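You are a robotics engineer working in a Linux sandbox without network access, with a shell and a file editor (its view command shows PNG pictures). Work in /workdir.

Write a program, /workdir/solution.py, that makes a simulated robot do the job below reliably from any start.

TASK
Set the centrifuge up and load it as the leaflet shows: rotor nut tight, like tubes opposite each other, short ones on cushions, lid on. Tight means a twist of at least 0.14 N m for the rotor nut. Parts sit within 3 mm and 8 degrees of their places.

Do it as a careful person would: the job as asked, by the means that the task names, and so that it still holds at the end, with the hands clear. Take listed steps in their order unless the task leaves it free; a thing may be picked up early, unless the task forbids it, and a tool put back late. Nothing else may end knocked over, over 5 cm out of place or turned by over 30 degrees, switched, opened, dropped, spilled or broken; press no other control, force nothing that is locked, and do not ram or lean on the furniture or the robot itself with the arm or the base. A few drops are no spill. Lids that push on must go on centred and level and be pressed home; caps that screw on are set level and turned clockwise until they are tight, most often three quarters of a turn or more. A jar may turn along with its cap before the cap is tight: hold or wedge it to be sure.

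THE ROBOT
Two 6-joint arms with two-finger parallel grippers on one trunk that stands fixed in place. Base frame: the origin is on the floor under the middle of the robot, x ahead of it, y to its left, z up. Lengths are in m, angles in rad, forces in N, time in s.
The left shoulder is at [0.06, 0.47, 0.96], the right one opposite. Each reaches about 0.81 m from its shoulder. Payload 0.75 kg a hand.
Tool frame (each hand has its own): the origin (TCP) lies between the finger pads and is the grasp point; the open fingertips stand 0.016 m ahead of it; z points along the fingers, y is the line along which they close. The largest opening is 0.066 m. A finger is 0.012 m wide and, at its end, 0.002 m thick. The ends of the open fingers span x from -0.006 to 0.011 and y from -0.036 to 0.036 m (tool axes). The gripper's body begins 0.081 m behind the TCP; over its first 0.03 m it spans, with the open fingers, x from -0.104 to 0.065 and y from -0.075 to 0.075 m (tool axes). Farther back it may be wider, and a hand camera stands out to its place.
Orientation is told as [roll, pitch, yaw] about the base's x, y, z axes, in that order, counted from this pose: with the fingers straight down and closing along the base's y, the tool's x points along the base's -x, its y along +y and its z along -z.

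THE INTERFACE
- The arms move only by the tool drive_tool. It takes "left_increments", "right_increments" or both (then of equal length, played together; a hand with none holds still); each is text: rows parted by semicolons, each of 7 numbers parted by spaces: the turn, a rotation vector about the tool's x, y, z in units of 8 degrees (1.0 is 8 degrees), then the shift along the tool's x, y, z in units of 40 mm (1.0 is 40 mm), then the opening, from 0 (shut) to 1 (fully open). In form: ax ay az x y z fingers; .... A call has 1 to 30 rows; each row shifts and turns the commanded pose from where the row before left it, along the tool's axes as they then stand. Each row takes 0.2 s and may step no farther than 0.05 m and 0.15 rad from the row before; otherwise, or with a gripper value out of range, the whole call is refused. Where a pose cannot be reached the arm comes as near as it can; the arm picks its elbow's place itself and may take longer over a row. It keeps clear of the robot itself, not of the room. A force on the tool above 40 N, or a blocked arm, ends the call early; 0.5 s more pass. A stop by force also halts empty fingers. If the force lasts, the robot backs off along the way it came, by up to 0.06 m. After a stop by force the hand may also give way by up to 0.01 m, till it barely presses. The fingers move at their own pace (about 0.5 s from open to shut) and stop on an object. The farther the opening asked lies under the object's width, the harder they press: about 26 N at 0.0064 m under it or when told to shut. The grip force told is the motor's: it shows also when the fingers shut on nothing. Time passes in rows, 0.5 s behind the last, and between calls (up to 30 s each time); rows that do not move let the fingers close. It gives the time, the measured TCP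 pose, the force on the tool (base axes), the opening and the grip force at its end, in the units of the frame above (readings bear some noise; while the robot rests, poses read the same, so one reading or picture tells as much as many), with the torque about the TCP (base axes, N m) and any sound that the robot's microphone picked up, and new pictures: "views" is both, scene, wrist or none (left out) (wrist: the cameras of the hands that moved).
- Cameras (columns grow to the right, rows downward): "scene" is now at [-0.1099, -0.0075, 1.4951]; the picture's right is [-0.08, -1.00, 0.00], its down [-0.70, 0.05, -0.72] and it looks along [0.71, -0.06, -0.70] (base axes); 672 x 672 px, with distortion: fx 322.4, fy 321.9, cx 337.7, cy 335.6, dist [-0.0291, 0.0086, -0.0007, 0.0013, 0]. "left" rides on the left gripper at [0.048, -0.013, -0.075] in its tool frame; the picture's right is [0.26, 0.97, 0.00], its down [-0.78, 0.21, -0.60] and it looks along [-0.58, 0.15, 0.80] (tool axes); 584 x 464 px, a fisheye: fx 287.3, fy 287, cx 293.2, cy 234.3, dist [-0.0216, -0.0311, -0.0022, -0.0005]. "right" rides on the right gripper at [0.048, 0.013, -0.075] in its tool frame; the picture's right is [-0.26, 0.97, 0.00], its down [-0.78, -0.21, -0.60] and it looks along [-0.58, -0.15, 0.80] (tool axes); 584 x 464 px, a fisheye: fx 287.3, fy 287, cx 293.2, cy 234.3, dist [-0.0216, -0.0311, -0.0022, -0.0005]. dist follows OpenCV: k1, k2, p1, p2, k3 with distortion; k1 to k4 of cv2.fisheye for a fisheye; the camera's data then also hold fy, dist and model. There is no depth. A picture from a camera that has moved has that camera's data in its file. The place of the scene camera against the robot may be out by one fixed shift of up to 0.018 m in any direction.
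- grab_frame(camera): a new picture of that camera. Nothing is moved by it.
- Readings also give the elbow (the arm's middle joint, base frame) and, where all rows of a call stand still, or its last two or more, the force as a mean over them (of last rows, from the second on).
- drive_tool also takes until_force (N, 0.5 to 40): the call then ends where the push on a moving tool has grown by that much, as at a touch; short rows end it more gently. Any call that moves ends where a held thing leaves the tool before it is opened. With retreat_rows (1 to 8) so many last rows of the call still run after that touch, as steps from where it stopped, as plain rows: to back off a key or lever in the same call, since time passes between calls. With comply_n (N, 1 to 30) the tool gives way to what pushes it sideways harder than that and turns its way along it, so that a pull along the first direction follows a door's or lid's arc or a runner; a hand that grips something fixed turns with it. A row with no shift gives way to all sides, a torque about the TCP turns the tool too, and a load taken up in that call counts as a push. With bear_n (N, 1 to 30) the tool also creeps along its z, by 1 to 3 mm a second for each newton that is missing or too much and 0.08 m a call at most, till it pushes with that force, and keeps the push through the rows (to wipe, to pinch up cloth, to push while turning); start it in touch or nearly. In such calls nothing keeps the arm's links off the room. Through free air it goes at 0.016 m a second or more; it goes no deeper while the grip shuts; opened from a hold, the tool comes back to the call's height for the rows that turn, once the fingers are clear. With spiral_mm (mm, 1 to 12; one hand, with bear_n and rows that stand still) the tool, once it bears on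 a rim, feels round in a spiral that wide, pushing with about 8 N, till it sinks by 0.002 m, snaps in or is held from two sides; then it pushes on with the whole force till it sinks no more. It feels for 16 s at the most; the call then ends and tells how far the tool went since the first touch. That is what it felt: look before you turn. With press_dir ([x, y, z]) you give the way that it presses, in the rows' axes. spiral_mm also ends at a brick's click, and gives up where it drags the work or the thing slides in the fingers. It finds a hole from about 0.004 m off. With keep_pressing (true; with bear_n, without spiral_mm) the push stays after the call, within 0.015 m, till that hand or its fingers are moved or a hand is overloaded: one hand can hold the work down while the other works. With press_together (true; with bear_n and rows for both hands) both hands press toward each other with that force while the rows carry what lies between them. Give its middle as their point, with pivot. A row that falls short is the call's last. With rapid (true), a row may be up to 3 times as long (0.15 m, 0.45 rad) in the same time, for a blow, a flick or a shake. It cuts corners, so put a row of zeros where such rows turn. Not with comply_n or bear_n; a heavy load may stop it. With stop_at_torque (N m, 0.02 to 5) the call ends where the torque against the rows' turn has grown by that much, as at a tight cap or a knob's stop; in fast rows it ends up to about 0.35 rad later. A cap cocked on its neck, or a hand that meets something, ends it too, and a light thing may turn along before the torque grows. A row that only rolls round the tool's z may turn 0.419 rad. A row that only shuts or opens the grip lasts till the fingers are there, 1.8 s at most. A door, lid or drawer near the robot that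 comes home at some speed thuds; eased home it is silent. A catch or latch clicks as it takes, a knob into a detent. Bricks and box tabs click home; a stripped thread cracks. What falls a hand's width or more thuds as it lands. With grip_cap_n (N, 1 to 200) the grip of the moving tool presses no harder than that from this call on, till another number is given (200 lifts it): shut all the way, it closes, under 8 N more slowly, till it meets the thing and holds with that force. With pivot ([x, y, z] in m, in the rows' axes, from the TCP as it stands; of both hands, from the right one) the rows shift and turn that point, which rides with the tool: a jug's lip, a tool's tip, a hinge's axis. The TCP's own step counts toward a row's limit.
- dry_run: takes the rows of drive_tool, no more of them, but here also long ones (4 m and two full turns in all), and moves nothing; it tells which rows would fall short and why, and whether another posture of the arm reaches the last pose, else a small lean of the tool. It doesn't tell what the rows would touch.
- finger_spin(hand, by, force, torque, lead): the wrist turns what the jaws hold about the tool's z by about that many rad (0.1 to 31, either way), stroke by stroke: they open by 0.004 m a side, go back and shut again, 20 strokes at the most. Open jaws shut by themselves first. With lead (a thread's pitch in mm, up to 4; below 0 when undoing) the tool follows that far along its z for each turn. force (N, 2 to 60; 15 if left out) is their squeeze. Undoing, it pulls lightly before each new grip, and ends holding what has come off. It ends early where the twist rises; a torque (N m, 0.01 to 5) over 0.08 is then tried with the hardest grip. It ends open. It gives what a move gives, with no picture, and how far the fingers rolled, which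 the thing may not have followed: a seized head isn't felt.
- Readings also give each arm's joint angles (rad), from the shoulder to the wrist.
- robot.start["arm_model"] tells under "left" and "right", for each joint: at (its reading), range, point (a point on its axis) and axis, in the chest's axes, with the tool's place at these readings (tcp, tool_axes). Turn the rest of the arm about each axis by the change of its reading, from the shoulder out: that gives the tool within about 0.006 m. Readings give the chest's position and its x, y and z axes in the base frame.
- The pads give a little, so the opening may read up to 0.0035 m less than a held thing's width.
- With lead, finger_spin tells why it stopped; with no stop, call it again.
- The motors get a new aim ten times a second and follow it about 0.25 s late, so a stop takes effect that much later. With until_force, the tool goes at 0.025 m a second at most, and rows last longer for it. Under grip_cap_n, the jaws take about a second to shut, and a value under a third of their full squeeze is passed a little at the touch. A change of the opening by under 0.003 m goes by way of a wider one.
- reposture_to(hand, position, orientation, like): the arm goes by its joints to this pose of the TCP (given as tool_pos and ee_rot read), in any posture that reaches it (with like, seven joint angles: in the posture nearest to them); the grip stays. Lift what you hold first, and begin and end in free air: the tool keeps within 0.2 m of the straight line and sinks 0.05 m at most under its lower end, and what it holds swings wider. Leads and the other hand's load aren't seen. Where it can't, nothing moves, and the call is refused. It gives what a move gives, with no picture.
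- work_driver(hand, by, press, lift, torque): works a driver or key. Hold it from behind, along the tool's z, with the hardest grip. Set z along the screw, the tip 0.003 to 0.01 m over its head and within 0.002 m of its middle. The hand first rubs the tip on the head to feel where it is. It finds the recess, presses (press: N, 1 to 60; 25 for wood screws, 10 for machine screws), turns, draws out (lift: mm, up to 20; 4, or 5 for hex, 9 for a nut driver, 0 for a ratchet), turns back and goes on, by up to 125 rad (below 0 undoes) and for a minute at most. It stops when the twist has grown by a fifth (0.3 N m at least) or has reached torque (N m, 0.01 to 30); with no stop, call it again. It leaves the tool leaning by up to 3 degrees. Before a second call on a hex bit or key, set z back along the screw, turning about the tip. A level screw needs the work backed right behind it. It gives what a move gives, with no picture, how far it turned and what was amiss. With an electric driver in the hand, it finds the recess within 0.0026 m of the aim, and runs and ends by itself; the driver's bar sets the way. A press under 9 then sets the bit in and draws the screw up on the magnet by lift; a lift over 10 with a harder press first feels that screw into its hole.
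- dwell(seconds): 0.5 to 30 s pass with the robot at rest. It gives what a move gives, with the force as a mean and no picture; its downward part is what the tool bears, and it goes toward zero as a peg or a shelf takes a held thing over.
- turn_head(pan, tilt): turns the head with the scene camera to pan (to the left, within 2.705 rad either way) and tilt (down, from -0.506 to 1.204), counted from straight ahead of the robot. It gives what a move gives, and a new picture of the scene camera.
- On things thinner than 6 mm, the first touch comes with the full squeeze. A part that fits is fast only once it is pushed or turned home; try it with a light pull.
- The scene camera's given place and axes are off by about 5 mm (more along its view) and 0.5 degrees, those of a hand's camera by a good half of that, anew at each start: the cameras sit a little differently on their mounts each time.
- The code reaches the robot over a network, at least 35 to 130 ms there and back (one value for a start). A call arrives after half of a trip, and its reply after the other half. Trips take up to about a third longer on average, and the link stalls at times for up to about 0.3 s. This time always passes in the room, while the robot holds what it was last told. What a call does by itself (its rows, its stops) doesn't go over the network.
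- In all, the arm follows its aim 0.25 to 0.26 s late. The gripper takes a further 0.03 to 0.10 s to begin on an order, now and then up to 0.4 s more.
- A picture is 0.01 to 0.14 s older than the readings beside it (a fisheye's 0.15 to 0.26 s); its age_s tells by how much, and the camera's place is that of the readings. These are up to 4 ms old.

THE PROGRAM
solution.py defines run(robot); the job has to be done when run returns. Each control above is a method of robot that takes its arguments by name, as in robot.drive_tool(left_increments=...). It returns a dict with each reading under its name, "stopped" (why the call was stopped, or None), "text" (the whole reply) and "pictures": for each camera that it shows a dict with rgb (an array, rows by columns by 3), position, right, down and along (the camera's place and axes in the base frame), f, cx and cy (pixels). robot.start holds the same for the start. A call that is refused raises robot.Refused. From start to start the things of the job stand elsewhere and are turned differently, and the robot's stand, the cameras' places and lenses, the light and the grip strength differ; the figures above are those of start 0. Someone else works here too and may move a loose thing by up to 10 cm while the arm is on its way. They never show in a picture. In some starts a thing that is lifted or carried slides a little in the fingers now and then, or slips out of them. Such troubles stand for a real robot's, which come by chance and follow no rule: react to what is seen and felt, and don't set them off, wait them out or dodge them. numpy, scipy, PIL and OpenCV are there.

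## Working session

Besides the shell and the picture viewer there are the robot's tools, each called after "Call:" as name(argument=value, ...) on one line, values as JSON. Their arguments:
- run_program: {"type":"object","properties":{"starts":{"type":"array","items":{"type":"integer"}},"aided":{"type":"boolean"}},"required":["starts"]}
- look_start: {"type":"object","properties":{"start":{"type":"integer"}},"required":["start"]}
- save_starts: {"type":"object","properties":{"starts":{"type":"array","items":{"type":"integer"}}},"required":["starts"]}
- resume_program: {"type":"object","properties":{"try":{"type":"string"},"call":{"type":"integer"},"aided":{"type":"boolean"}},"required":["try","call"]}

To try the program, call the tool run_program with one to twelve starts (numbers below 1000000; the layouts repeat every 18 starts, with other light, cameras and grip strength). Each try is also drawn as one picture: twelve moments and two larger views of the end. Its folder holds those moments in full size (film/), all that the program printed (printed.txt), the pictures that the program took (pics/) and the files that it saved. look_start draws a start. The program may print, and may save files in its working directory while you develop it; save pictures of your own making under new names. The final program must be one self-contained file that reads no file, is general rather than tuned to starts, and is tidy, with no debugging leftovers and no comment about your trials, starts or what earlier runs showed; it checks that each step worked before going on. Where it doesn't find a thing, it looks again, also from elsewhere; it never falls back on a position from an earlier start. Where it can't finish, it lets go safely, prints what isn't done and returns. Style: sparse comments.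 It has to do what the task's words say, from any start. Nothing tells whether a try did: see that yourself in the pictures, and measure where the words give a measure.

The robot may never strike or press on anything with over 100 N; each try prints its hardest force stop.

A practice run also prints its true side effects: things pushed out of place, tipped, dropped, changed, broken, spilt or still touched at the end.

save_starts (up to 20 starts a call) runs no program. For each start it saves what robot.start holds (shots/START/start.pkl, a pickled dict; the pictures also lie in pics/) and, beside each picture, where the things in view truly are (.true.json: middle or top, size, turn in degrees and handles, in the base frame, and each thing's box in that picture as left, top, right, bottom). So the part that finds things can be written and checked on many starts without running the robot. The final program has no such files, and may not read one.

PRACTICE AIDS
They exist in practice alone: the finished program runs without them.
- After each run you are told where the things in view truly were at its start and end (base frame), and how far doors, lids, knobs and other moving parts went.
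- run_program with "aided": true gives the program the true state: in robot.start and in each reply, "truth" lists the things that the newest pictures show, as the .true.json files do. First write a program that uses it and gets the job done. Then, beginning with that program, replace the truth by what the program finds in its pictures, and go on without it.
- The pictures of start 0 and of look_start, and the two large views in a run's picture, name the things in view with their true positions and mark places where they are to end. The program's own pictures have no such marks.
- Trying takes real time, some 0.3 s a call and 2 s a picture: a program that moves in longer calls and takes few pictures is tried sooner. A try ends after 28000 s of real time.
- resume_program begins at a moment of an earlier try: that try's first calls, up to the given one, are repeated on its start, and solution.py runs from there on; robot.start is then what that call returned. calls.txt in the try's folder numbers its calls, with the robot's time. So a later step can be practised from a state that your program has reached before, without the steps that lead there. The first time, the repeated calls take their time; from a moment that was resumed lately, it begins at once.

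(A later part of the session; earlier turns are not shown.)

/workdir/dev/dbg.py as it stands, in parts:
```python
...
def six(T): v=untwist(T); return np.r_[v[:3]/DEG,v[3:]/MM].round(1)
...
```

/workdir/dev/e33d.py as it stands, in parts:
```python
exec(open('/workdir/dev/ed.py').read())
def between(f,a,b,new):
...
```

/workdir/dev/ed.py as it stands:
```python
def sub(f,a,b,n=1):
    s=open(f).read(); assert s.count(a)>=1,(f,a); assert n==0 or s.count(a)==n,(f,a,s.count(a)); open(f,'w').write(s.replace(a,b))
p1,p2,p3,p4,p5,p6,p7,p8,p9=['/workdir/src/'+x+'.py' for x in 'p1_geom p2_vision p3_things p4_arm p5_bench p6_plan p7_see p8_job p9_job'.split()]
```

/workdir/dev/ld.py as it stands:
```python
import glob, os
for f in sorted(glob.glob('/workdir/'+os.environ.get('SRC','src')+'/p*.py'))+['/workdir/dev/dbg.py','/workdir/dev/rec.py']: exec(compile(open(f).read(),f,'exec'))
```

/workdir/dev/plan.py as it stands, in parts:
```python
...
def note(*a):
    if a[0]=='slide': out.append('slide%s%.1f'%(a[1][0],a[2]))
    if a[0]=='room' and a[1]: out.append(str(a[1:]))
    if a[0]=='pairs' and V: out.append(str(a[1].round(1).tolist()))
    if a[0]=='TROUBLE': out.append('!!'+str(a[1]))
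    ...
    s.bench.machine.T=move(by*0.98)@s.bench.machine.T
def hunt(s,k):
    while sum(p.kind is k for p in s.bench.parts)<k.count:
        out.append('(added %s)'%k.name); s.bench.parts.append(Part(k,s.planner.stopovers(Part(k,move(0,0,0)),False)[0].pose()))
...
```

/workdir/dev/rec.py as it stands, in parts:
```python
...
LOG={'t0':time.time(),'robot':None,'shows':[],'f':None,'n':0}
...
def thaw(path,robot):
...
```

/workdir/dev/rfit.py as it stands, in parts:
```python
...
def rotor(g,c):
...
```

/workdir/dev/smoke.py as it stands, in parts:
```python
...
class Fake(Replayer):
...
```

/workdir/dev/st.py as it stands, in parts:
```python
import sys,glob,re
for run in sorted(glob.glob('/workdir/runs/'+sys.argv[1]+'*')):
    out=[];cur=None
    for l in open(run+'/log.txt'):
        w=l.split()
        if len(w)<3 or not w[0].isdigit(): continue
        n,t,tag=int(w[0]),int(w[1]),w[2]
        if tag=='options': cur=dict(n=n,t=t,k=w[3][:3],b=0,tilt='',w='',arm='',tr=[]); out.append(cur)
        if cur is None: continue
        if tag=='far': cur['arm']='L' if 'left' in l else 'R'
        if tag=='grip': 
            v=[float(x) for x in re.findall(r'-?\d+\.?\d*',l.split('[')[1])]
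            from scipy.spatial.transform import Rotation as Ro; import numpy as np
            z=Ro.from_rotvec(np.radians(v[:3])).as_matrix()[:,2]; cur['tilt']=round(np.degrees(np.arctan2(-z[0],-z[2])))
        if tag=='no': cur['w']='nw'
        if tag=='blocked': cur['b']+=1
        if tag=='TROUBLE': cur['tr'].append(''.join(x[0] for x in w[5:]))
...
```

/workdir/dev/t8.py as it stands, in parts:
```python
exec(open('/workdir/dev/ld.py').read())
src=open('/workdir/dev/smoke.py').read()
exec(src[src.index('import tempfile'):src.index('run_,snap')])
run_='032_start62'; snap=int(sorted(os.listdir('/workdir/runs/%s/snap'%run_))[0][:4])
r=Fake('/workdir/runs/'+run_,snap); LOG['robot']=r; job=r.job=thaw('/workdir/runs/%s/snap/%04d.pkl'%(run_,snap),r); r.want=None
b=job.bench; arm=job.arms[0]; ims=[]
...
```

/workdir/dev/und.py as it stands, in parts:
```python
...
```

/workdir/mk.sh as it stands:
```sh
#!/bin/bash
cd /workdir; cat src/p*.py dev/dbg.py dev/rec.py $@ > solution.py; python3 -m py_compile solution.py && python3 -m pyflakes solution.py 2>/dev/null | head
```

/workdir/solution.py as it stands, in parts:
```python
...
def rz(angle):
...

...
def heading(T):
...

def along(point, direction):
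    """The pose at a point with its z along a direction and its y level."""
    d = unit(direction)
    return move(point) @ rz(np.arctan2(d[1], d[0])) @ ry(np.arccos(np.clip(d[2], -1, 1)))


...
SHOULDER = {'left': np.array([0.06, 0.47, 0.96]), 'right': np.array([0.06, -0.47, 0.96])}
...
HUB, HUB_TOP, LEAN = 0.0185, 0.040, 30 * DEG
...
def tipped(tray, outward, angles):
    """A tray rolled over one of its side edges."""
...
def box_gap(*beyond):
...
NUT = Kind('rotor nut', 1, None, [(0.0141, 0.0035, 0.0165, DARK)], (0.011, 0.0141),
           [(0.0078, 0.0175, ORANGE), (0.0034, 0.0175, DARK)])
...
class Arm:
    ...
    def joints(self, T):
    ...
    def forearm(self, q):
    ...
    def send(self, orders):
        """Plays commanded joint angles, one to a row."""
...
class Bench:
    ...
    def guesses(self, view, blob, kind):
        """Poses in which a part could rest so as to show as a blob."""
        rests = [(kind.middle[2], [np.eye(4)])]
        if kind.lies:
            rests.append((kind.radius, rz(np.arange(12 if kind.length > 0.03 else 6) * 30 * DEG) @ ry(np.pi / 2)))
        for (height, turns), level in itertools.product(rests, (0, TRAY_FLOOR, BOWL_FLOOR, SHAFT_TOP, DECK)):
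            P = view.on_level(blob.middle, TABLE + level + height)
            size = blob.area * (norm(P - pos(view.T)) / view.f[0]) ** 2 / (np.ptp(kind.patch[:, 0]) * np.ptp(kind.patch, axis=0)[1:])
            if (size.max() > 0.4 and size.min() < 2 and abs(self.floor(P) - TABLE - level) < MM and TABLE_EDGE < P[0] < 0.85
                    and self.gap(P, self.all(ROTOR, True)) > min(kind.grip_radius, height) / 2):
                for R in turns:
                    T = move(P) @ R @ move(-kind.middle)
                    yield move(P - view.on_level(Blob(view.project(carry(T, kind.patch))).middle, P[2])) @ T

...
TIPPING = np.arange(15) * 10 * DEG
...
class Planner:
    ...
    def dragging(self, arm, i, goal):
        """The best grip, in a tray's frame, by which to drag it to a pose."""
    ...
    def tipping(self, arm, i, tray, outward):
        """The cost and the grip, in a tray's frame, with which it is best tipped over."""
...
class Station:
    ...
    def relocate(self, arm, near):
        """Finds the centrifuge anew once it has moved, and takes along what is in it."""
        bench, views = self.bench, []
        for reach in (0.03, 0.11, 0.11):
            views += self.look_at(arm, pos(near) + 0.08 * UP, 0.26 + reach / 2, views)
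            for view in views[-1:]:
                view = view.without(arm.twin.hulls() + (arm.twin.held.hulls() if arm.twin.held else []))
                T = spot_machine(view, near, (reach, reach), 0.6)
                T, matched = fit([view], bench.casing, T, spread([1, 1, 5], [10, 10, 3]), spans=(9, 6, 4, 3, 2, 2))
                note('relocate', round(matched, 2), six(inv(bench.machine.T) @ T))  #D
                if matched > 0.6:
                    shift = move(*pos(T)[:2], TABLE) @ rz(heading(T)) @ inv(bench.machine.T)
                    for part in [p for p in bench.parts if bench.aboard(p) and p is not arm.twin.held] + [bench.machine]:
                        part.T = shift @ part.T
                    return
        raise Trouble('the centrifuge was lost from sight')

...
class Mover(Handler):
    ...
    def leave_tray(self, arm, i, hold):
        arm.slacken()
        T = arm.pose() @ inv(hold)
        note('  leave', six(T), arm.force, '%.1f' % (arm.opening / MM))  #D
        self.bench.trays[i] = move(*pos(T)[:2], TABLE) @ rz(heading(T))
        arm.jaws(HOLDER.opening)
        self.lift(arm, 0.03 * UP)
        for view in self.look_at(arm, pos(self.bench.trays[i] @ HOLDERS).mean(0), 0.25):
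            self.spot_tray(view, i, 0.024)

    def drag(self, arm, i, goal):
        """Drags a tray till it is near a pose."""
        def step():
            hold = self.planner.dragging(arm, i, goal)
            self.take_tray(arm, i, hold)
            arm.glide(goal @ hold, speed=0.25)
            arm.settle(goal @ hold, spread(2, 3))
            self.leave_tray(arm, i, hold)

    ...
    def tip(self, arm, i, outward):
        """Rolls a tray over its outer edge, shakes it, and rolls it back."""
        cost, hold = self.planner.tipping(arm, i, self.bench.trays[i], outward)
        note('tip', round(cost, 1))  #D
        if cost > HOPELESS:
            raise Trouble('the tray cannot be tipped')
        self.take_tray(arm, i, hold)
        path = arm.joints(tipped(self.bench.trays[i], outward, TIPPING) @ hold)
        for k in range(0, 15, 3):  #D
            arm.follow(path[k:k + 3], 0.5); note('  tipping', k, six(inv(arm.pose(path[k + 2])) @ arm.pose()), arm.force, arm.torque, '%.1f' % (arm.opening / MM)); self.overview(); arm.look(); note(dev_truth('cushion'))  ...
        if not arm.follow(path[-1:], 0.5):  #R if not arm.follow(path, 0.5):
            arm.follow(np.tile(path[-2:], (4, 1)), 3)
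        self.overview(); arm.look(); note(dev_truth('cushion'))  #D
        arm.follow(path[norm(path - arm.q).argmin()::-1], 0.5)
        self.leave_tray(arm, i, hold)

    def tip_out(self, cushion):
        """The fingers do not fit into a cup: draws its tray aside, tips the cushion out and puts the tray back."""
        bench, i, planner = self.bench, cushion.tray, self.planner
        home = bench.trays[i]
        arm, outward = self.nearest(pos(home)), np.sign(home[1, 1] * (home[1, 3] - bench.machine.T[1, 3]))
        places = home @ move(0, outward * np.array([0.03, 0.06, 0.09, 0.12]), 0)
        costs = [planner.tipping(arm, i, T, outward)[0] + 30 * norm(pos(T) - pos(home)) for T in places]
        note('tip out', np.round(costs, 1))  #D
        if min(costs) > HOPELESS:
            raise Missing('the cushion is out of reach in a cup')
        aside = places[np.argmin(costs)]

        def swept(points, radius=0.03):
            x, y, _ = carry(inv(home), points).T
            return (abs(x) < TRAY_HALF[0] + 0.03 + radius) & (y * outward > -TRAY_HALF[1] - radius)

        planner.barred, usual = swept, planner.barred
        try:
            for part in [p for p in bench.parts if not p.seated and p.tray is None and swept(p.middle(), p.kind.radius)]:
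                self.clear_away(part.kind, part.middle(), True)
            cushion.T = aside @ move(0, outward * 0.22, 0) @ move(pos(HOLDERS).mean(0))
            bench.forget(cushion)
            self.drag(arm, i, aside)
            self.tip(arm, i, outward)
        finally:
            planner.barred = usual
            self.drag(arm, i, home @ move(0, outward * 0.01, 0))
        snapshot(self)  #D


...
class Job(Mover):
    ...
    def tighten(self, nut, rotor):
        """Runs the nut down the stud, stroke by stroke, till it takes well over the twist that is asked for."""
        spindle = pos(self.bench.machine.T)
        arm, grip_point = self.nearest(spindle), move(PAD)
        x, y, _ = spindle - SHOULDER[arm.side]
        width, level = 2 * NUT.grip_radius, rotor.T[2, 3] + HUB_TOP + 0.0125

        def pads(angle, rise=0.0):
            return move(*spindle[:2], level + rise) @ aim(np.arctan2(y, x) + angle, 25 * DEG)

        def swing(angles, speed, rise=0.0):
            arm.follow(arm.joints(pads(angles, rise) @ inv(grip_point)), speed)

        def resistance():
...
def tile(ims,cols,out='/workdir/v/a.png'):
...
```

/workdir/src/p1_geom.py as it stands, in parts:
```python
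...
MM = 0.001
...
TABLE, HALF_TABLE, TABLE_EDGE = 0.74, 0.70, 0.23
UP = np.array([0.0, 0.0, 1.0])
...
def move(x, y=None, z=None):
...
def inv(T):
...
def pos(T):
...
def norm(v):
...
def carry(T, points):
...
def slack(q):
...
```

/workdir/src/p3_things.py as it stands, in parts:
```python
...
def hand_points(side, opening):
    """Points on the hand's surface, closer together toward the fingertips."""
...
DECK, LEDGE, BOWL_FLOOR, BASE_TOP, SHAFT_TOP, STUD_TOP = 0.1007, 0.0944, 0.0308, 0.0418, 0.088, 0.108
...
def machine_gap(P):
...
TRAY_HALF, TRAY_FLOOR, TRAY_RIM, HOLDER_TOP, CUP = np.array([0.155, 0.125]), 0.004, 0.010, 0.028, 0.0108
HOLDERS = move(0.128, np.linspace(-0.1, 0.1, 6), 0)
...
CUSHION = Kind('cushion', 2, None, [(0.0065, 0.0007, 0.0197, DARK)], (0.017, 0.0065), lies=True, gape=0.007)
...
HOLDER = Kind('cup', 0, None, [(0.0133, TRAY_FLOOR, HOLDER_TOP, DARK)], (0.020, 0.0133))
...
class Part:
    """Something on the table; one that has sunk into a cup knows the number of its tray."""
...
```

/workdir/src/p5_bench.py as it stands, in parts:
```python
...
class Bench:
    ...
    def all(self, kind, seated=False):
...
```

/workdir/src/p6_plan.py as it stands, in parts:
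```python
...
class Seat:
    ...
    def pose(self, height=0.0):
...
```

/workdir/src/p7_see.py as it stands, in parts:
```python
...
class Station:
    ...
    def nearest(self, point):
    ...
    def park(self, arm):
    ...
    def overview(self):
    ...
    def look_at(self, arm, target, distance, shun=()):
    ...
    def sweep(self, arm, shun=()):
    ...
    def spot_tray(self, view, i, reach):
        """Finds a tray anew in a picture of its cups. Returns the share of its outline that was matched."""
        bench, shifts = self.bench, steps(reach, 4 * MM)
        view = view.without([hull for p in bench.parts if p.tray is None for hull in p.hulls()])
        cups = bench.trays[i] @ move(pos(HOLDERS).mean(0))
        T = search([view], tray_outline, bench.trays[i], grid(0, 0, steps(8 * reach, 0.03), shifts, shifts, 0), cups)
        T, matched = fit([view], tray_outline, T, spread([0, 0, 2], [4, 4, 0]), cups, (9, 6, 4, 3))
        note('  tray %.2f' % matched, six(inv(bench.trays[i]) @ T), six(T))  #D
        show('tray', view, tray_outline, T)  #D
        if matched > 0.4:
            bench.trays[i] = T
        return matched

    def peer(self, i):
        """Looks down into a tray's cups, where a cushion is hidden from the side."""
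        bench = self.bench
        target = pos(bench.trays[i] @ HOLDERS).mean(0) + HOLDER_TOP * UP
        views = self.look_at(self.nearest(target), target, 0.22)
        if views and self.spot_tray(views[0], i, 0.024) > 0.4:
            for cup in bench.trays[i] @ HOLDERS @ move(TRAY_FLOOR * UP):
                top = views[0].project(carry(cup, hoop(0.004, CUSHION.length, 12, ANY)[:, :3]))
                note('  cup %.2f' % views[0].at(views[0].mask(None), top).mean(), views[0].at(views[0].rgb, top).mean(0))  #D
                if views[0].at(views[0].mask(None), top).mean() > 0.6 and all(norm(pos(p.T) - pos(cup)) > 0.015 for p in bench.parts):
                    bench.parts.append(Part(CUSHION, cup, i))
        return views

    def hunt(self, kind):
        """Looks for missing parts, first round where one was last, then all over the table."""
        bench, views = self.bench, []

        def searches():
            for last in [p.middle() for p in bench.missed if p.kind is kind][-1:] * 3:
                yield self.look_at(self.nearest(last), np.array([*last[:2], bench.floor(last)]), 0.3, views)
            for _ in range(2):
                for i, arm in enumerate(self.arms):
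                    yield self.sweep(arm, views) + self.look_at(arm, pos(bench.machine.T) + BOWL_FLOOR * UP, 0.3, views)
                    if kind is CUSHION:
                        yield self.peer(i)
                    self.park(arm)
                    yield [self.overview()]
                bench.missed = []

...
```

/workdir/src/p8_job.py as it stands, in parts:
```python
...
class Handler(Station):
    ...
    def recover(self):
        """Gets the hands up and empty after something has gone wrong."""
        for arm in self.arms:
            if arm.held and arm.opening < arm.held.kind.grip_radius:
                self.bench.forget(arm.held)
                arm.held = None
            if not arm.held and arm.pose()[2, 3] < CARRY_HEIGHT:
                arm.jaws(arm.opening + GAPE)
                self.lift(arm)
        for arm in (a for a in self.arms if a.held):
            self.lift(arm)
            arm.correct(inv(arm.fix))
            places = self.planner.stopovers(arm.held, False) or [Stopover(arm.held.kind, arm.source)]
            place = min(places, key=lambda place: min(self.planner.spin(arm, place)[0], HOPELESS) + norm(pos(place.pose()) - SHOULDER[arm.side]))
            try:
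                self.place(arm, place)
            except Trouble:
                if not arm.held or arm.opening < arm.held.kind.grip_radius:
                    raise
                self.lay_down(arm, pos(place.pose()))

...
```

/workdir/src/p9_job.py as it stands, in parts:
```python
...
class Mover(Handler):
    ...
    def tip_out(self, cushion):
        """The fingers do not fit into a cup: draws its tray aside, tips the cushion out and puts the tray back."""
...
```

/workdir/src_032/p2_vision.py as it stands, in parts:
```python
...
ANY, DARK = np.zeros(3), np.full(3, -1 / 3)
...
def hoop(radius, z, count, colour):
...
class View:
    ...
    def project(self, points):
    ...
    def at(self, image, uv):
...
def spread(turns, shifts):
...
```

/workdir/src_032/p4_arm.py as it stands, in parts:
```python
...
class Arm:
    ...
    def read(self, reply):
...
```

View /workdir/v/a.png

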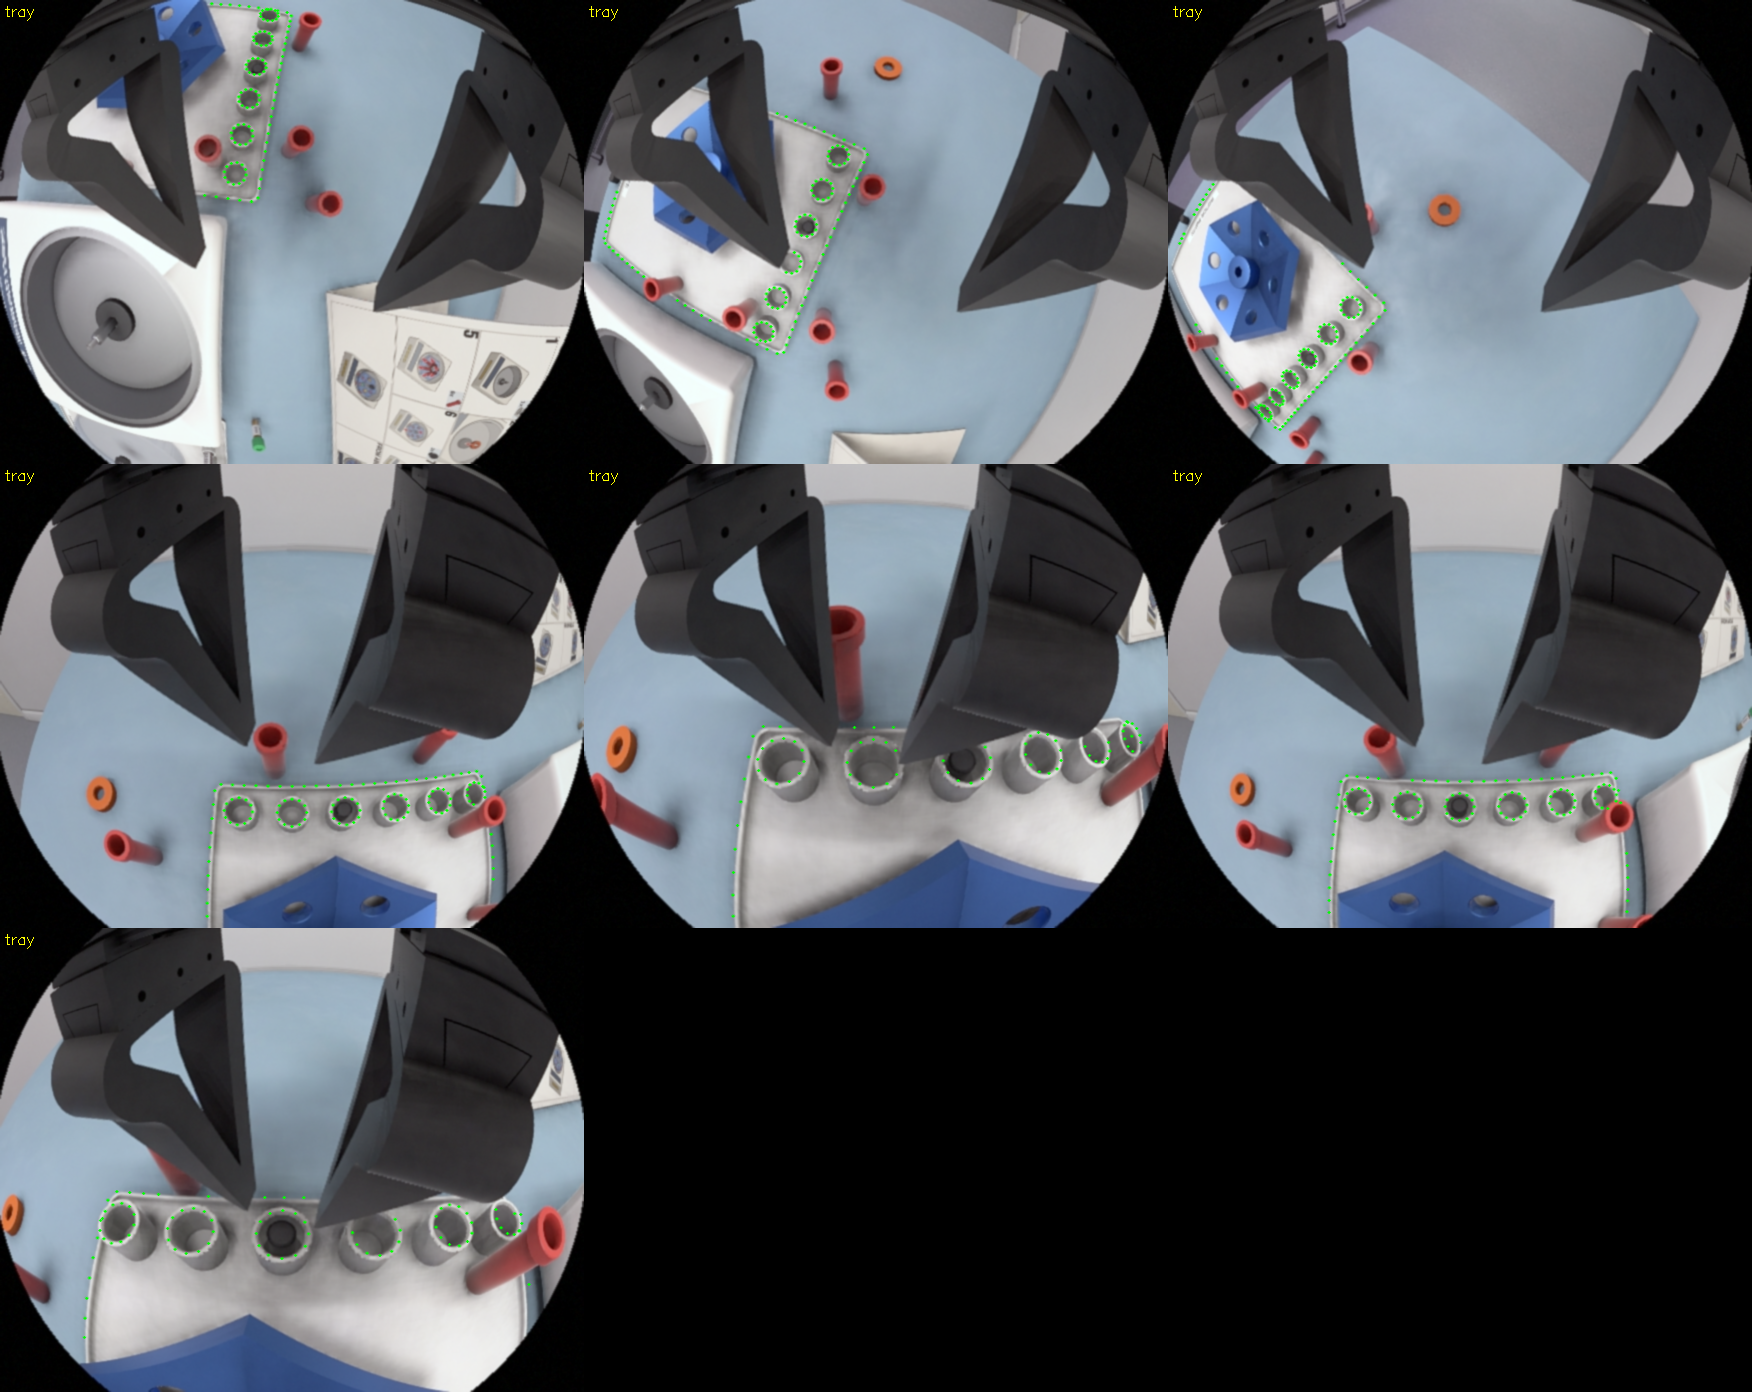

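```bash
cd /workdir && cat > dev/e33e.py <<'E'
exec(open('/workdir/dev/ed.py').read())
def between(f,a,b,new):
    s=open(f).read(); i=s.index(a); j=s.index(b,i) if b else len(s); open(f,'w').write(s[:i]+new+s[j:])
sub(p7,"T, matched = fit([view], tray_outline, T, spread([0, 0, 2], [4, 4, 0]), cups, (9, 6, 4, 3))","T, matched = fit([view], tray_outline, T, spread([0.3, 0.3, 2], [4, 4, 1]), cups, (9, 6, 4, 3))")
between(p7,"    def peer(self, i):","    def hunt",'''    def peer(self, i):
        """Looks down into a tray's cups: one that hides a cushion is much darker than the empty ones."""
        bench = self.bench
        free = [all(norm(pos(p.T) - cup) > 0.015 for p in bench.parts) for cup in pos(bench.trays[i] @ HOLDERS)]
        target = pos(bench.trays[i] @ HOLDERS).mean(0) + HOLDER_TOP * UP
        views = self.look_at(self.nearest(target), target, 0.25) if sum(free) > 3 else []
        for view in views:
            if self.spot_tray(view, i, 0.024) > 0.4:
                cups = bench.trays[i] @ HOLDERS[free] @ move(TRAY_FLOOR * UP)
                tops = view.project(carry(cups, hoop(0.004, CUSHION.length, 12, ANY)[:, :3]))
                grey = np.where(view.at(view.blind, tops).any(1), np.inf, view.at(view.rgb, tops).mean((1, 2)))
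                note('  cups', grey)  #D
                if grey.min() < 0.64 * np.median(grey) < np.inf:
                    bench.parts.append(Part(CUSHION, cups[grey.argmin()], i))
        return views

''')
sub(p7,'''                for i, arm in enumerate(self.arms):
                    yield self.sweep(arm, views) + self.look_at(arm, pos(bench.machine.T) + BOWL_FLOOR * UP, 0.3, views)
                    if kind is CUSHION:
                        yield self.peer(i)
                    self.park(arm)
                    yield [self.overview()]
''','''                for arm in self.arms:
                    yield self.sweep(arm, views) + self.look_at(arm, pos(bench.machine.T) + BOWL_FLOOR * UP, 0.3, views)
                    self.park(arm)
                    yield [self.overview()]
                for i in range(len(bench.trays) if kind is CUSHION else 0):
                    yield self.peer(i)
''')
E
python3 dev/e33e.py; python3 dev/t8.py 2>&1 | cut -c1-150; cat > dev/t8b.py <<'E'
exec(open('/workdir/dev/ld.py').read())
src=open('/workdir/dev/smoke.py').read()
exec(src[src.index('import tempfile'):src.index('run_,snap')])
run_='032_start62'; snap=int(sorted(os.listdir('/workdir/runs/%s/snap'%run_))[0][:4])
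r=Fake('/workdir/runs/'+run_,snap); LOG['robot']=r; job=r.job=thaw('/workdir/runs/%s/snap/%04d.pkl'%(run_,snap),r); r.want=HOLDER
job.arms[0].twin,job.arms[1].twin=job.arms[::-1]
b=job.bench; show=lambda *a:0
oldfit=fit
def fit(views,shape,T,*a,**k): oldfit(views,shape,T,*a,**k); return T,0.9
olds=search
def search(views,shape,T,tw,*a,**k): olds(views,shape,T,tw[:3],*a,**k); return T
b.parts=[p for p in b.parts if p.T[1,3]<0]
c=Part(CUSHION,b.trays[0]@HOLDERS[3]@move(0,0,TRAY_FLOOR),0); b.parts.append(c)
of=Arm.follow
def follow(s,path,speed=1.0):
    n=r.n; out=of(s,path,speed)
    W=carry(s.pose(np.array(path)),hand_points(s.side,s.opening)); print('    follow',len(path),r.n-n,'min z %.0f'%((W[...,2].min()-TABLE)/MM),'machine %.0f'%(machine_gap(carry(inv(b.machine.T),W.reshape(-1,3))).min()/MM),'slack %.2f'%slack(np.array(path)).min(),np.array(path[-1]).round(2))
    return out
Arm.follow=follow
job.tip_out(c); print(six(b.missed[-1].T))
E
python3 dev/t8b.py 2>&1 | cut -c1-190
```

```text
--- 49 [   6. -132.  309.]
 58    0   tray 0.95 [  0.2   0.1  -5.7 -10.9  10.   -0.6] [  0.2   0.1  -0.3 439.4 251.9 739.4]
 58    0   cups [86.53 80.68 61.28 43.46 58.92 52.02]
[None]
--- 51 [ 31.  10. 314.]
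 58    0   tray 0.93 [  0.1   0.2  -5.7 -11.1  11.3  -1.5] [  0.1   0.2  -0.4 439.1 253.2 738.5]
 58    0   cups [101.07 125.16    inf  48.11  85.13  69.55]
[None, 0]
--- 53 [ 43. 166. 316.]
 58    1   tray 0.86 [  0.   -0.4  -5.7 -12.7  11.6  -3.9] [  0.   -0.4  -0.3 437.6 253.4 736.1]
 58    1   cups [ 68.23  71.65  78.63  59.41 102.8  104.99]
[None]
--- 60 [-47.  58. 239.]
 58    1   tray 0.92 [  0.2  -0.   -5.8 -10.6  10.4  -2.5] [  0.2   0.   -0.4 439.7 252.3 737.5]
 58    1   cups [65.89 81.6  92.12 42.26 96.2  94.25]
[None, 0]
--- 62 [-46.  57. 138.]
 58    1   tray 0.76 [  0.    0.2  -5.8 -11.3  10.   -1.6] [  0.    0.2  -0.4 439.  251.9 738.4]
 58    1   cups [66.03 66.51 61.1  27.59 64.27 71.5 ]
[None, 0]
--- 128 [-46.  18. 240.]
 58    2   tray 0.88 [ 0.1  0.  -6.5 -4.9  9.5 -1.9] [  0.1   0.   -1.1 445.5 252.  738.1]
 58    2   cups [81.76 89.38 97.97 38.63 92.29 84.33]
[None, 0]
--- 130 [-39.  13. 139.]
 58    2   tray 0.81 [ 0.1  0.1 -6.4 -6.1  9.3 -1.6] [  0.1   0.1  -1.  444.3 251.8 738.4]
 58    2   cups [64.51 60.78 61.46 28.65 72.1  53.85]
[None, 0]
 58    2 tip out [52.9 45.3  6.3  5.7]
    follow 21 1 min z 143 machine 158 slack 0.55 [ 0.35  0.65  1.13  0.03  1.31 -0.43]
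 60    4   tray 0.90 [ 0.  0. -0. -0.  0.  0.] [ -0.    0.   -0.3 439.3 253.  740. ]
    follow 5 1 min z 55 machine 114 slack 0.41 [ 0.36  0.79  1.18  0.03  1.12 -0.43]
 62    4   tray 0.90 [ 0.  0. -0. -0.  0.  0.] [ -0.    0.   -0.3 439.3 253.  740. ]
    follow 1 1 min z 40 machine 107 slack 0.39 [ 0.36  0.81  1.19  0.03  1.08 -0.43]
 63    4    settle [  0.1  -0.   -0.   -2.3  -0.2 -24.9] [ 1.  -0.2 -2.6]
 64    4    settle [  0.   -0.   -0.   -1.2  -0.1 -13. ] [ 1.  -0.2 -2.6]
 65    4    settle [ 0.  -0.  -0.  -0.1 -0.1 -1. ] [ 1.  -0.2 -2.6]
 66    4   cup grip 24.6 [-0.   0.   0.   0.1  0.1  1. ] [ 67.1 162.   -2.9 129.9  18.1  31.8] [ 0.36  0.86  1.2   0.03  1.03 -0.43]
    follow 7 1 min z 15 machine 111 slack 0.37 [ 0.13  0.77  1.38  0.06  0.95 -0.67]
 67    5    settle [ 0.   0.  -0.   0.  -0.1  0. ] [ 1.  -0.2 -2.6]
 68    5   leave [ -0.    0.   -0.3 439.8 373.  740. ] [ 1.  -0.2 -2.6] 24.6
    follow 8 1 min z 30 machine 207 slack 0.47 [ 0.13  0.57  1.25  0.05  1.29 -0.65]
    follow 9 1 min z 142 machine 204 slack 0.50 [ 0.25  0.7   1.08 -0.16  1.65 -0.5 ]
 72    5   tray 0.90 [ 0.  0. -0.  0.  0.  0.] [  0.    0.   -0.3 439.8 373.  740. ]
 72    5 tip 2.1
    follow 46 1 min z 122 machine 44 slack 0.50 [ 0.96  0.69  1.36 -0.96  1.45  2.08]
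 74    5   tray 0.90 [ 0.  0. -0.  0.  0.  0.] [  0.    0.   -0.3 439.8 373.  740. ]
    follow 9 1 min z 53 machine 18 slack 0.35 [ 0.68  0.85  1.39 -1.12  1.15  2.13]
 76    5   tray 0.90 [ 0.  0. -0.  0.  0.  0.] [  0.    0.   -0.3 439.8 373.  740. ]
    follow 1 1 min z 38 machine 34 slack 0.32 [ 0.68  0.88  1.39 -1.14  1.14  2.16]
 77    5    settle [ -0.    0.    0.  -20.4   0.  -14.3] [ 1.  -0.2 -2.6]
 78    5    settle [ -0.    0.    0.  -10.6   0.   -7.4] [ 1.  -0.2 -2.6]
 79    5    settle [-0.   0.   0.  -0.7  0.  -0.5] [ 1.  -0.2 -2.6]
 80    5   cup grip 24.6 [ 0.  -0.  -0.   0.7 -0.   0.5] [ -48.6  117.3   25.3  122.8 -105.2   29.6] [ 0.68  0.94  1.37 -1.15  1.12  2.2 ]
    follow 3 1 min z 13 machine 17 slack 0.26 [ 0.56  0.6   1.62 -0.98  0.83  2.15]
 81    5   tipping 0 [ 0.  -0.  -0.  -0.1 -0.  -0.1] [ 1.  -0.2 -2.6] [-0.04 -0.14  0.03] 24.6
 83    5 [([0.261, 0.22, 0.75], 0)]
    follow 3 1 min z 119 machine 144 slack 0.35 [ 0.21  0.24  1.81 -0.12  0.5   1.38]
 84    5   tipping 3 [ 0.  -0.   0.  -0.  -0.1 -0.2] [ 1.  -0.2 -2.6] [-0.04 -0.14  0.03] 24.6
 86    5 [([0.261, 0.22, 0.75], 0)]
    follow 3 1 min z 192 machine 305 slack 0.39 [-0.28  0.25  1.76  0.96  0.86  0.41]
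 87    5   tipping 6 [ 0. -0.  0. -0. -0. -0.] [ 1.  -0.2 -2.6] [-0.04 -0.14  0.03] 24.6
 89    6 [([0.261, 0.22, 0.75], 0)]
    follow 3 1 min z 155 machine 419 slack 0.59 [-0.63  0.61  1.48  1.27  1.39  0.31]
 90    6   tipping 9 [-0. -0.  0.  0. -0. -0.] [ 1.  -0.2 -2.6] [-0.04 -0.14  0.03] 24.6
 92    6 [([0.261, 0.22, 0.75], 0)]
    follow 3 1 min z 22 machine 516 slack 0.06 [-0.78  1.14  1.01  1.53  1.77  0.54]
 93    6   tipping 12 [-0. -0.  0.  0.  0.  0.] [ 1.  -0.2 -2.6] [-0.04 -0.14  0.03] 24.6
 95    6 [([0.261, 0.22, 0.75], 0)]
    follow 1 1 min z 22 machine 564 slack 0.06 [-0.78  1.14  1.01  1.53  1.77  0.54]
    follow 8 1 min z 22 machine 542 slack 0.06 [-0.78  1.14  1.01  1.53  1.77  0.54]
 99    6 [([0.261, 0.22, 0.75], 0)]
    follow 15 2 min z 13 machine 17 slack 0.06 [ 0.68  0.94  1.37 -1.15  1.12  2.2 ]
102    6   leave [  0.    0.   -0.3 439.7 373.  740. ] [ 1.  -0.2 -2.6] 24.6
    follow 8 1 min z 28 machine 27 slack 0.30 [ 0.68  0.66  1.38 -1.05  1.25  1.93]
    follow 24 1 min z 108 machine 98 slack 0.41 [0.18 0.79 0.91 0.16 1.71 0.62]
106    6   tray 0.90 [ 0.  0. -0.  0.  0.  0.] [  0.    0.   -0.3 439.7 373.  740. ]
    follow 24 1 min z 139 machine 218 slack 0.42 [ 0.12  0.55  1.31  0.05  1.24 -0.66]
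108    8   tray 0.90 [ 0.  0. -0.  0.  0.  0.] [  0.    0.   -0.3 439.7 373.  740. ]
    follow 5 1 min z 55 machine 216 slack 0.51 [ 0.13  0.69  1.37  0.05  1.04 -0.67]
110    8   tray 0.90 [ 0.  0. -0.  0.  0.  0.] [  0.    0.   -0.3 439.7 373.  740. ]
    follow 1 1 min z 40 machine 210 slack 0.49 [ 0.13  0.72  1.38  0.05  1.   -0.67]
111    8    settle [ -0.   -0.    0.1  -2.2   0.  -24.9] [ 1.  -0.2 -2.6]
112    8    settle [ -0.   -0.    0.   -1.1   0.  -12.9] [ 1.  -0.2 -2.6]
113    8    settle [-0.  -0.   0.  -0.1  0.  -1. ] [ 1.  -0.2 -2.6]
114    8   cup grip 24.6 [ 0.   0.  -0.   0.1 -0.   1. ] [ 67.1 162.   -2.9 129.9  18.1  31.8] [ 0.13  0.76  1.38  0.06  0.95 -0.67]
    follow 6 1 min z 15 machine 105 slack 0.36 [ 0.34  0.85  1.22  0.04  1.02 -0.45]
115    8    settle [ 0.   0.   0.   0.  -0.   0.1] [ 1.  -0.2 -2.6]
116    8   leave [  0.    0.   -0.4 439.2 263.1 739.9] [ 1.  -0.2 -2.6] 24.6
    follow 8 1 min z 29 machine 112 slack 0.39 [ 0.34  0.66  1.08  0.03  1.35 -0.44]
    follow 10 1 min z 142 machine 132 slack 0.36 [ 0.44  0.85  0.8  -0.16  1.77 -0.53]
120    8   tray 0.90 [0. 0. 0. 0. 0. 0.] [  0.    0.   -0.4 439.2 263.1 740. ]
120    8 snapshot 8
[ -0.    0.   -0.3 569.3 592.3 740. ]
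```

```bash
cd /workdir && cat > dev/e33f.py <<'E'
exec(open('/workdir/dev/ed.py').read())
sub(p9,"+ 30 * norm(pos(T) - pos(home))","+ 60 * norm(pos(T) - pos(home))")
sub(p9,"self.drag(arm, i, home @ move(0, outward * 0.01, 0))","self.drag(arm, i, home)")
sub(p9,"            arm.follow(np.tile(path[-2:], (4, 1)), 3)\n","            arm.send([arm.order + path[-2] - path[-1], arm.order] * 4 + [arm.order] * 3)\n")
sub(p9,"        self.bench.trays[i] = move(*pos(T)[:2], TABLE) @ rz(heading(T))\n","        self.bench.trays[i] = level(T)\n")
sub(p7,"shift = move(*pos(T)[:2], TABLE) @ rz(heading(T)) @ inv(bench.machine.T)","shift = level(T) @ inv(bench.machine.T)")
sub(p1,"def along(point, direction):",'''def level(T):
    """A pose set flat on the table."""
    return move(*pos(T)[:2], TABLE) @ rz(heading(T))


def along(point, direction):''')
sub(p9,"        home = bench.trays[i]\n","        home = level(bench.trays[i])\n")
sub(p9,"            hold = self.planner.dragging(arm, i, goal)\n","            hold = self.planner.dragging(arm, i, goal)\n")
sub(p9,"width, level = 2 * NUT.grip_radius, rotor.T[2, 3] + HUB_TOP + 0.0125","width, height = 2 * NUT.grip_radius, rotor.T[2, 3] + HUB_TOP + 0.0125")
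sub(p9,"move(*spindle[:2], level + rise)","move(*spindle[:2], height + rise)")
sub(p5,"for (height, turns), level in itertools","for (height, turns), floor in itertools")
sub(p5,"TABLE + level + height)","TABLE + floor + height)")
sub(p5,"- TABLE - level) < MM","- TABLE - floor) < MM")
E
python3 dev/e33f.py; cat >> dev/t8b.py <<'E'
arm=job.arms[0]; tray=b.trays[0]@move(0,0.09,0); b.trays[0]=tray; c,hold=job.planner.tipping(arm,0,tray,1); print(c,six(hold))
for T in tipped(tray,1,TIPPING):
    q=arm.joints(T@hold); F=arm.forearm(q); F=np.vstack([F,np.linspace(SHOULDER['left'],F[0],6),np.linspace(F[-1],carry(T@hold,[0,0,-0.1]),3)]); P=carry(inv(T),F)
    print(box_gap(abs(P[:,0])-0.155,abs(P[:,1])-0.125,abs(P[:,2]-0.005)-0.005).min().round(3),q.round(2),pos(T@hold).round(3))
E
python3 dev/t8b.py 2>&1 | grep -v "settle\|follow\|tray 0\|^...    . \[" | cut -c1-190; ./mk.sh; python3 dev/und.py solution.py
```

```text
 58    2 tip out [53.8 47.1  9.   9.3]
 66    4   cup grip 24.6 [-0.   0.   0.   0.1  0.1  1. ] [ 67.1 162.   -2.9 129.9  18.1  31.8] [ 0.36  0.86  1.2   0.03  1.03 -0.43]
 68    4   leave [ -0.    0.   -0.3 439.6 343.  740. ] [ 1.  -0.2 -2.6] 24.6
 72    5 tip 3.6
 80    5   cup grip 24.6 [ 0.   0.   0.   0.7 -0.   0.6] [ -50.5  121.9   23.5  123.5 -104.5   30.2] [ 0.71  0.96  1.26 -1.02  1.13  2.08]
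 81    5   tipping 0 [ 0.  -0.  -0.  -0.1 -0.  -0.1] [ 1.  -0.2 -2.6] [-0.04 -0.14  0.03] 24.6
 84    5   tipping 3 [ 0.  -0.   0.  -0.  -0.1 -0.2] [ 1.  -0.2 -2.6] [-0.04 -0.14  0.03] 24.6
 87    6   tipping 6 [-0. -0.  0. -0. -0. -0.] [ 1.  -0.2 -2.6] [-0.04 -0.14  0.03] 24.6
 90    6   tipping 9 [-0. -0.  0.  0.  0. -0.] [ 1.  -0.2 -2.6] [-0.04 -0.14  0.03] 24.6
 93    6   tipping 12 [-0. -0. -0. -0.  0.  0.] [ 1.  -0.2 -2.6] [-0.04 -0.14  0.03] 24.6
102    6   leave [  0.    0.   -0.3 439.5 343.1 740. ] [ 1.  -0.2 -2.6] 24.6
114    9   cup grip 24.6 [ 0.   0.  -0.   0.1 -0.   1. ] [ 67.1 162.   -2.9 129.9  18.1  31.8] [ 0.19  0.78  1.35  0.05  0.96 -0.61]
116    9   leave [  0.    0.   -0.4 439.1 253.1 739.9] [ 1.  -0.2 -2.6] 24.6
120    9 snapshot 10
[  0.    0.   -0.3 569.1 562.3 740. ]
3.5899545381414155 [ -50.5  121.9   23.5  123.5 -104.5   30.2]
0.091 [ 0.71  0.97  1.26 -1.02  1.13  2.08] [0.56 0.24 0.77]
0.091 [ 0.66  0.79  1.4  -0.94  0.99  2.08] [0.56 0.25 0.81]
0.091 [ 0.59  0.62  1.53 -0.83  0.85  2.03] [0.56 0.26 0.85]
0.091 [ 0.49  0.48  1.63 -0.66  0.71  1.9 ] [0.56 0.28 0.88]
0.091 [ 0.38  0.36  1.7  -0.38  0.6   1.66] [0.56 0.31 0.91]
0.091 [0.24 0.27 1.76 0.03 0.54 1.28] [0.56 0.34 0.94]
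0.091 [0.08 0.23 1.78 0.47 0.59 0.87] [0.56 0.38 0.95]
0.091 [-0.08  0.23  1.78  0.8   0.73  0.57] [0.56 0.42 0.97]
0.091 [-0.24  0.27  1.75  1.01  0.9   0.4 ] [0.56 0.46 0.97]
0.091 [-0.38  0.36  1.7   1.14  1.09  0.31] [0.56 0.5  0.97]
0.091 [-0.49  0.48  1.62  1.24  1.27  0.27] [0.56 0.54 0.96]
0.091 [-0.59  0.62  1.51  1.32  1.43  0.28] [0.56 0.57 0.95]
0.091 [-0.65  0.79  1.39  1.39  1.58  0.32] [0.56 0.61 0.93]
0.091 [-0.7   0.96  1.25  1.48  1.7   0.38] [0.56 0.64 0.91]
0.085 [-0.73  1.14  1.08  1.58  1.81  0.48] [0.56 0.66 0.88]
```

```bash
cd /workdir && sed -i 's/^for k in (.sleeves.*$//' dev/smoke.py && ls runs/032_start59/snap | tr '\n' ' ' && python3 dev/st.py 032_start59 && timeout 560 python3 dev/smoke.py 032_start59 $(ls runs/032_start59/snap | tail -4 | head -1 | sed 's/^0*//;s/.pkl//') 2>&1 | grep -v "settle\|lower\|anchor\|track" | tail -32 | cut -c1-160
```

```text
0058.pkl 0085.pkl 0122.pkl 0156.pkl 0189.pkl 0299.pkl 0331.pkl 0362.pkl 0395.pkl 0427.pkl 0456.pkl 0490.pkl 0517.pkl 0542.pkl 0573.pkl 0604.pkl 0635.pkl 0665.pkl 0696.pkl 0726.pkl 0759.pkl 032_start59 damL@85/20 rotL@122/25 rotL@156/25 sleL@299/15 sleL@331/15 sleL@362/35 sleL@395/35 sleL@427/45 sleR@456/45 cusL@490/20 cusL@517/20 purR@542/20 yelR@573/20 purR@604/25 greR@635/20 yelR@665/35 greR@696/40 lidR@726/10
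665    2 options yellow tube [ 0.57 -0.25  0.74] [(np.float64(0.3), 'r', 'yellow tube', [0.434, -0.114, 0.78])]
667    3 far yellow tube right 0.90 0.70 85 [   0.     0.     0.   565.8 -250.2  744. ] [ 0. -0.  0.]
667    3   grip 0.4 [ 107.3 -107.3  -33.8   47.1    0.    73.5] [ 0.19  0.77  1.29  0.69  1.09 -1.68]
669    3   near 0.90 85 [0. 0. 0.] [   0.     0.     0.   565.8 -250.2  744. ]
673    3   shut 13.8 [-0.   0.   0.   0.3  0.1  0.3]
674    3 place yellow tube 0.1 [ 0.94  0.68  1.   -0.22  1.29 -0.15]
680    5   held 0.90 [69, 51, 69] [-0. -0. -0.  0.  0. -0.] to seat [ 0.   0.  60.  -0.  -0.  85.8]
680    5   host 0.90 [-0.  0. -0.  0.  0. -0.]
695    5   after 0.90 [34, 34] [-0.  0. -0.  0.  0.  0.] [0. 0. 0.]
695    6 options green tube [ 0.72 -0.27  0.74] [(np.float64(0.5), 'r', 'green tube', [0.372, -0.072, 0.797])]
697    6 far green tube right 0.90 0.84 71 [   0.     0.     0.   720.3 -267.1  740. ] [-2.  -0.4  1.8]
697    7   grip 0.5 [  18.3 -139.    -6.7   39.5    0.    54.2] [ 0.29  0.99  0.99 -0.06  0.5   0.12]
699    7   near 0.90 71 [0. 0. 0.] [   0.     0.     0.   720.3 -267.1  740. ]
703    7   shut 13.8 [-0.  -0.   0.  -0.1  0.  -0. ]
704    7 place green tube 0.0 [0.81 0.66 1.09 0.13 1.23 0.03]
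710    8   held 0.90 [55, 40, 55] [ 0. -0.  0.  0.  0. -0.] to seat [  0.    0.  180.   -0.1  -0.   65.7]
710    8   host 0.90 [0. 0. 0. 0. 0. 0.]
723    9   after 0.90 [34, 34] [ 0.  0. -0.  0.  0.  0.] [0. 0. 0.]
723   10 options lid [ 0.42 -0.31  0.74] [(np.float64(0.2), 'r', 'lid', [0.43, -0.035, 0.833])]
725   11 far lid right 0.90 0.99 162 [   0.     0.     0.   419.3 -310.2  741.4] [ 0.1  0.7 -0. ]
725   12   grip 0.2 [  44.1 -164.5   -3.9   13.1    0.    64.7] [ 0.4   0.34  2.05  0.04  0.61 -0.12]
727   12   near 0.90 135 [0. 0. 0.] [   0.     0.     0.   419.3 -310.2  741.4]
731   12   shut 29.6 [-0.  0.  0.  0.  0. -0.]
732   12 place lid 0.1 [0.85 0.7  0.96 0.   1.34 0.02]
737   13   held 0.90 [105, 159] [ 0. -0.  0. -0.  0.  0.] to seat [ 0. -0. 15.  0.  0. 30.]
746   14   held 0.90 [105, 150] [ 0. -0.  0. -0. -0.  0.] to seat [-0.  0. 15. -0. -0. -4.]
751   15   after 0.90 [133, 176] [ 0.  0. -0.  0.  0.  0.] [0. 0. 0.]
757   16 TEXT right None [''] [ 0.2 -0.4 -1.9]
759   16 pressed [-0.   0.  -0.  -0.7  0.2 -1.9] [ 0.2 -0.4 -1.9]
762   17   after 0.90 [142, 192] [ 0.  0. -0.  0.  0.  0.] [0. 0. 0.]
```

```bash
cd /workdir && ./mk.sh && cp -r src src_033
```

```text
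(no output)
```

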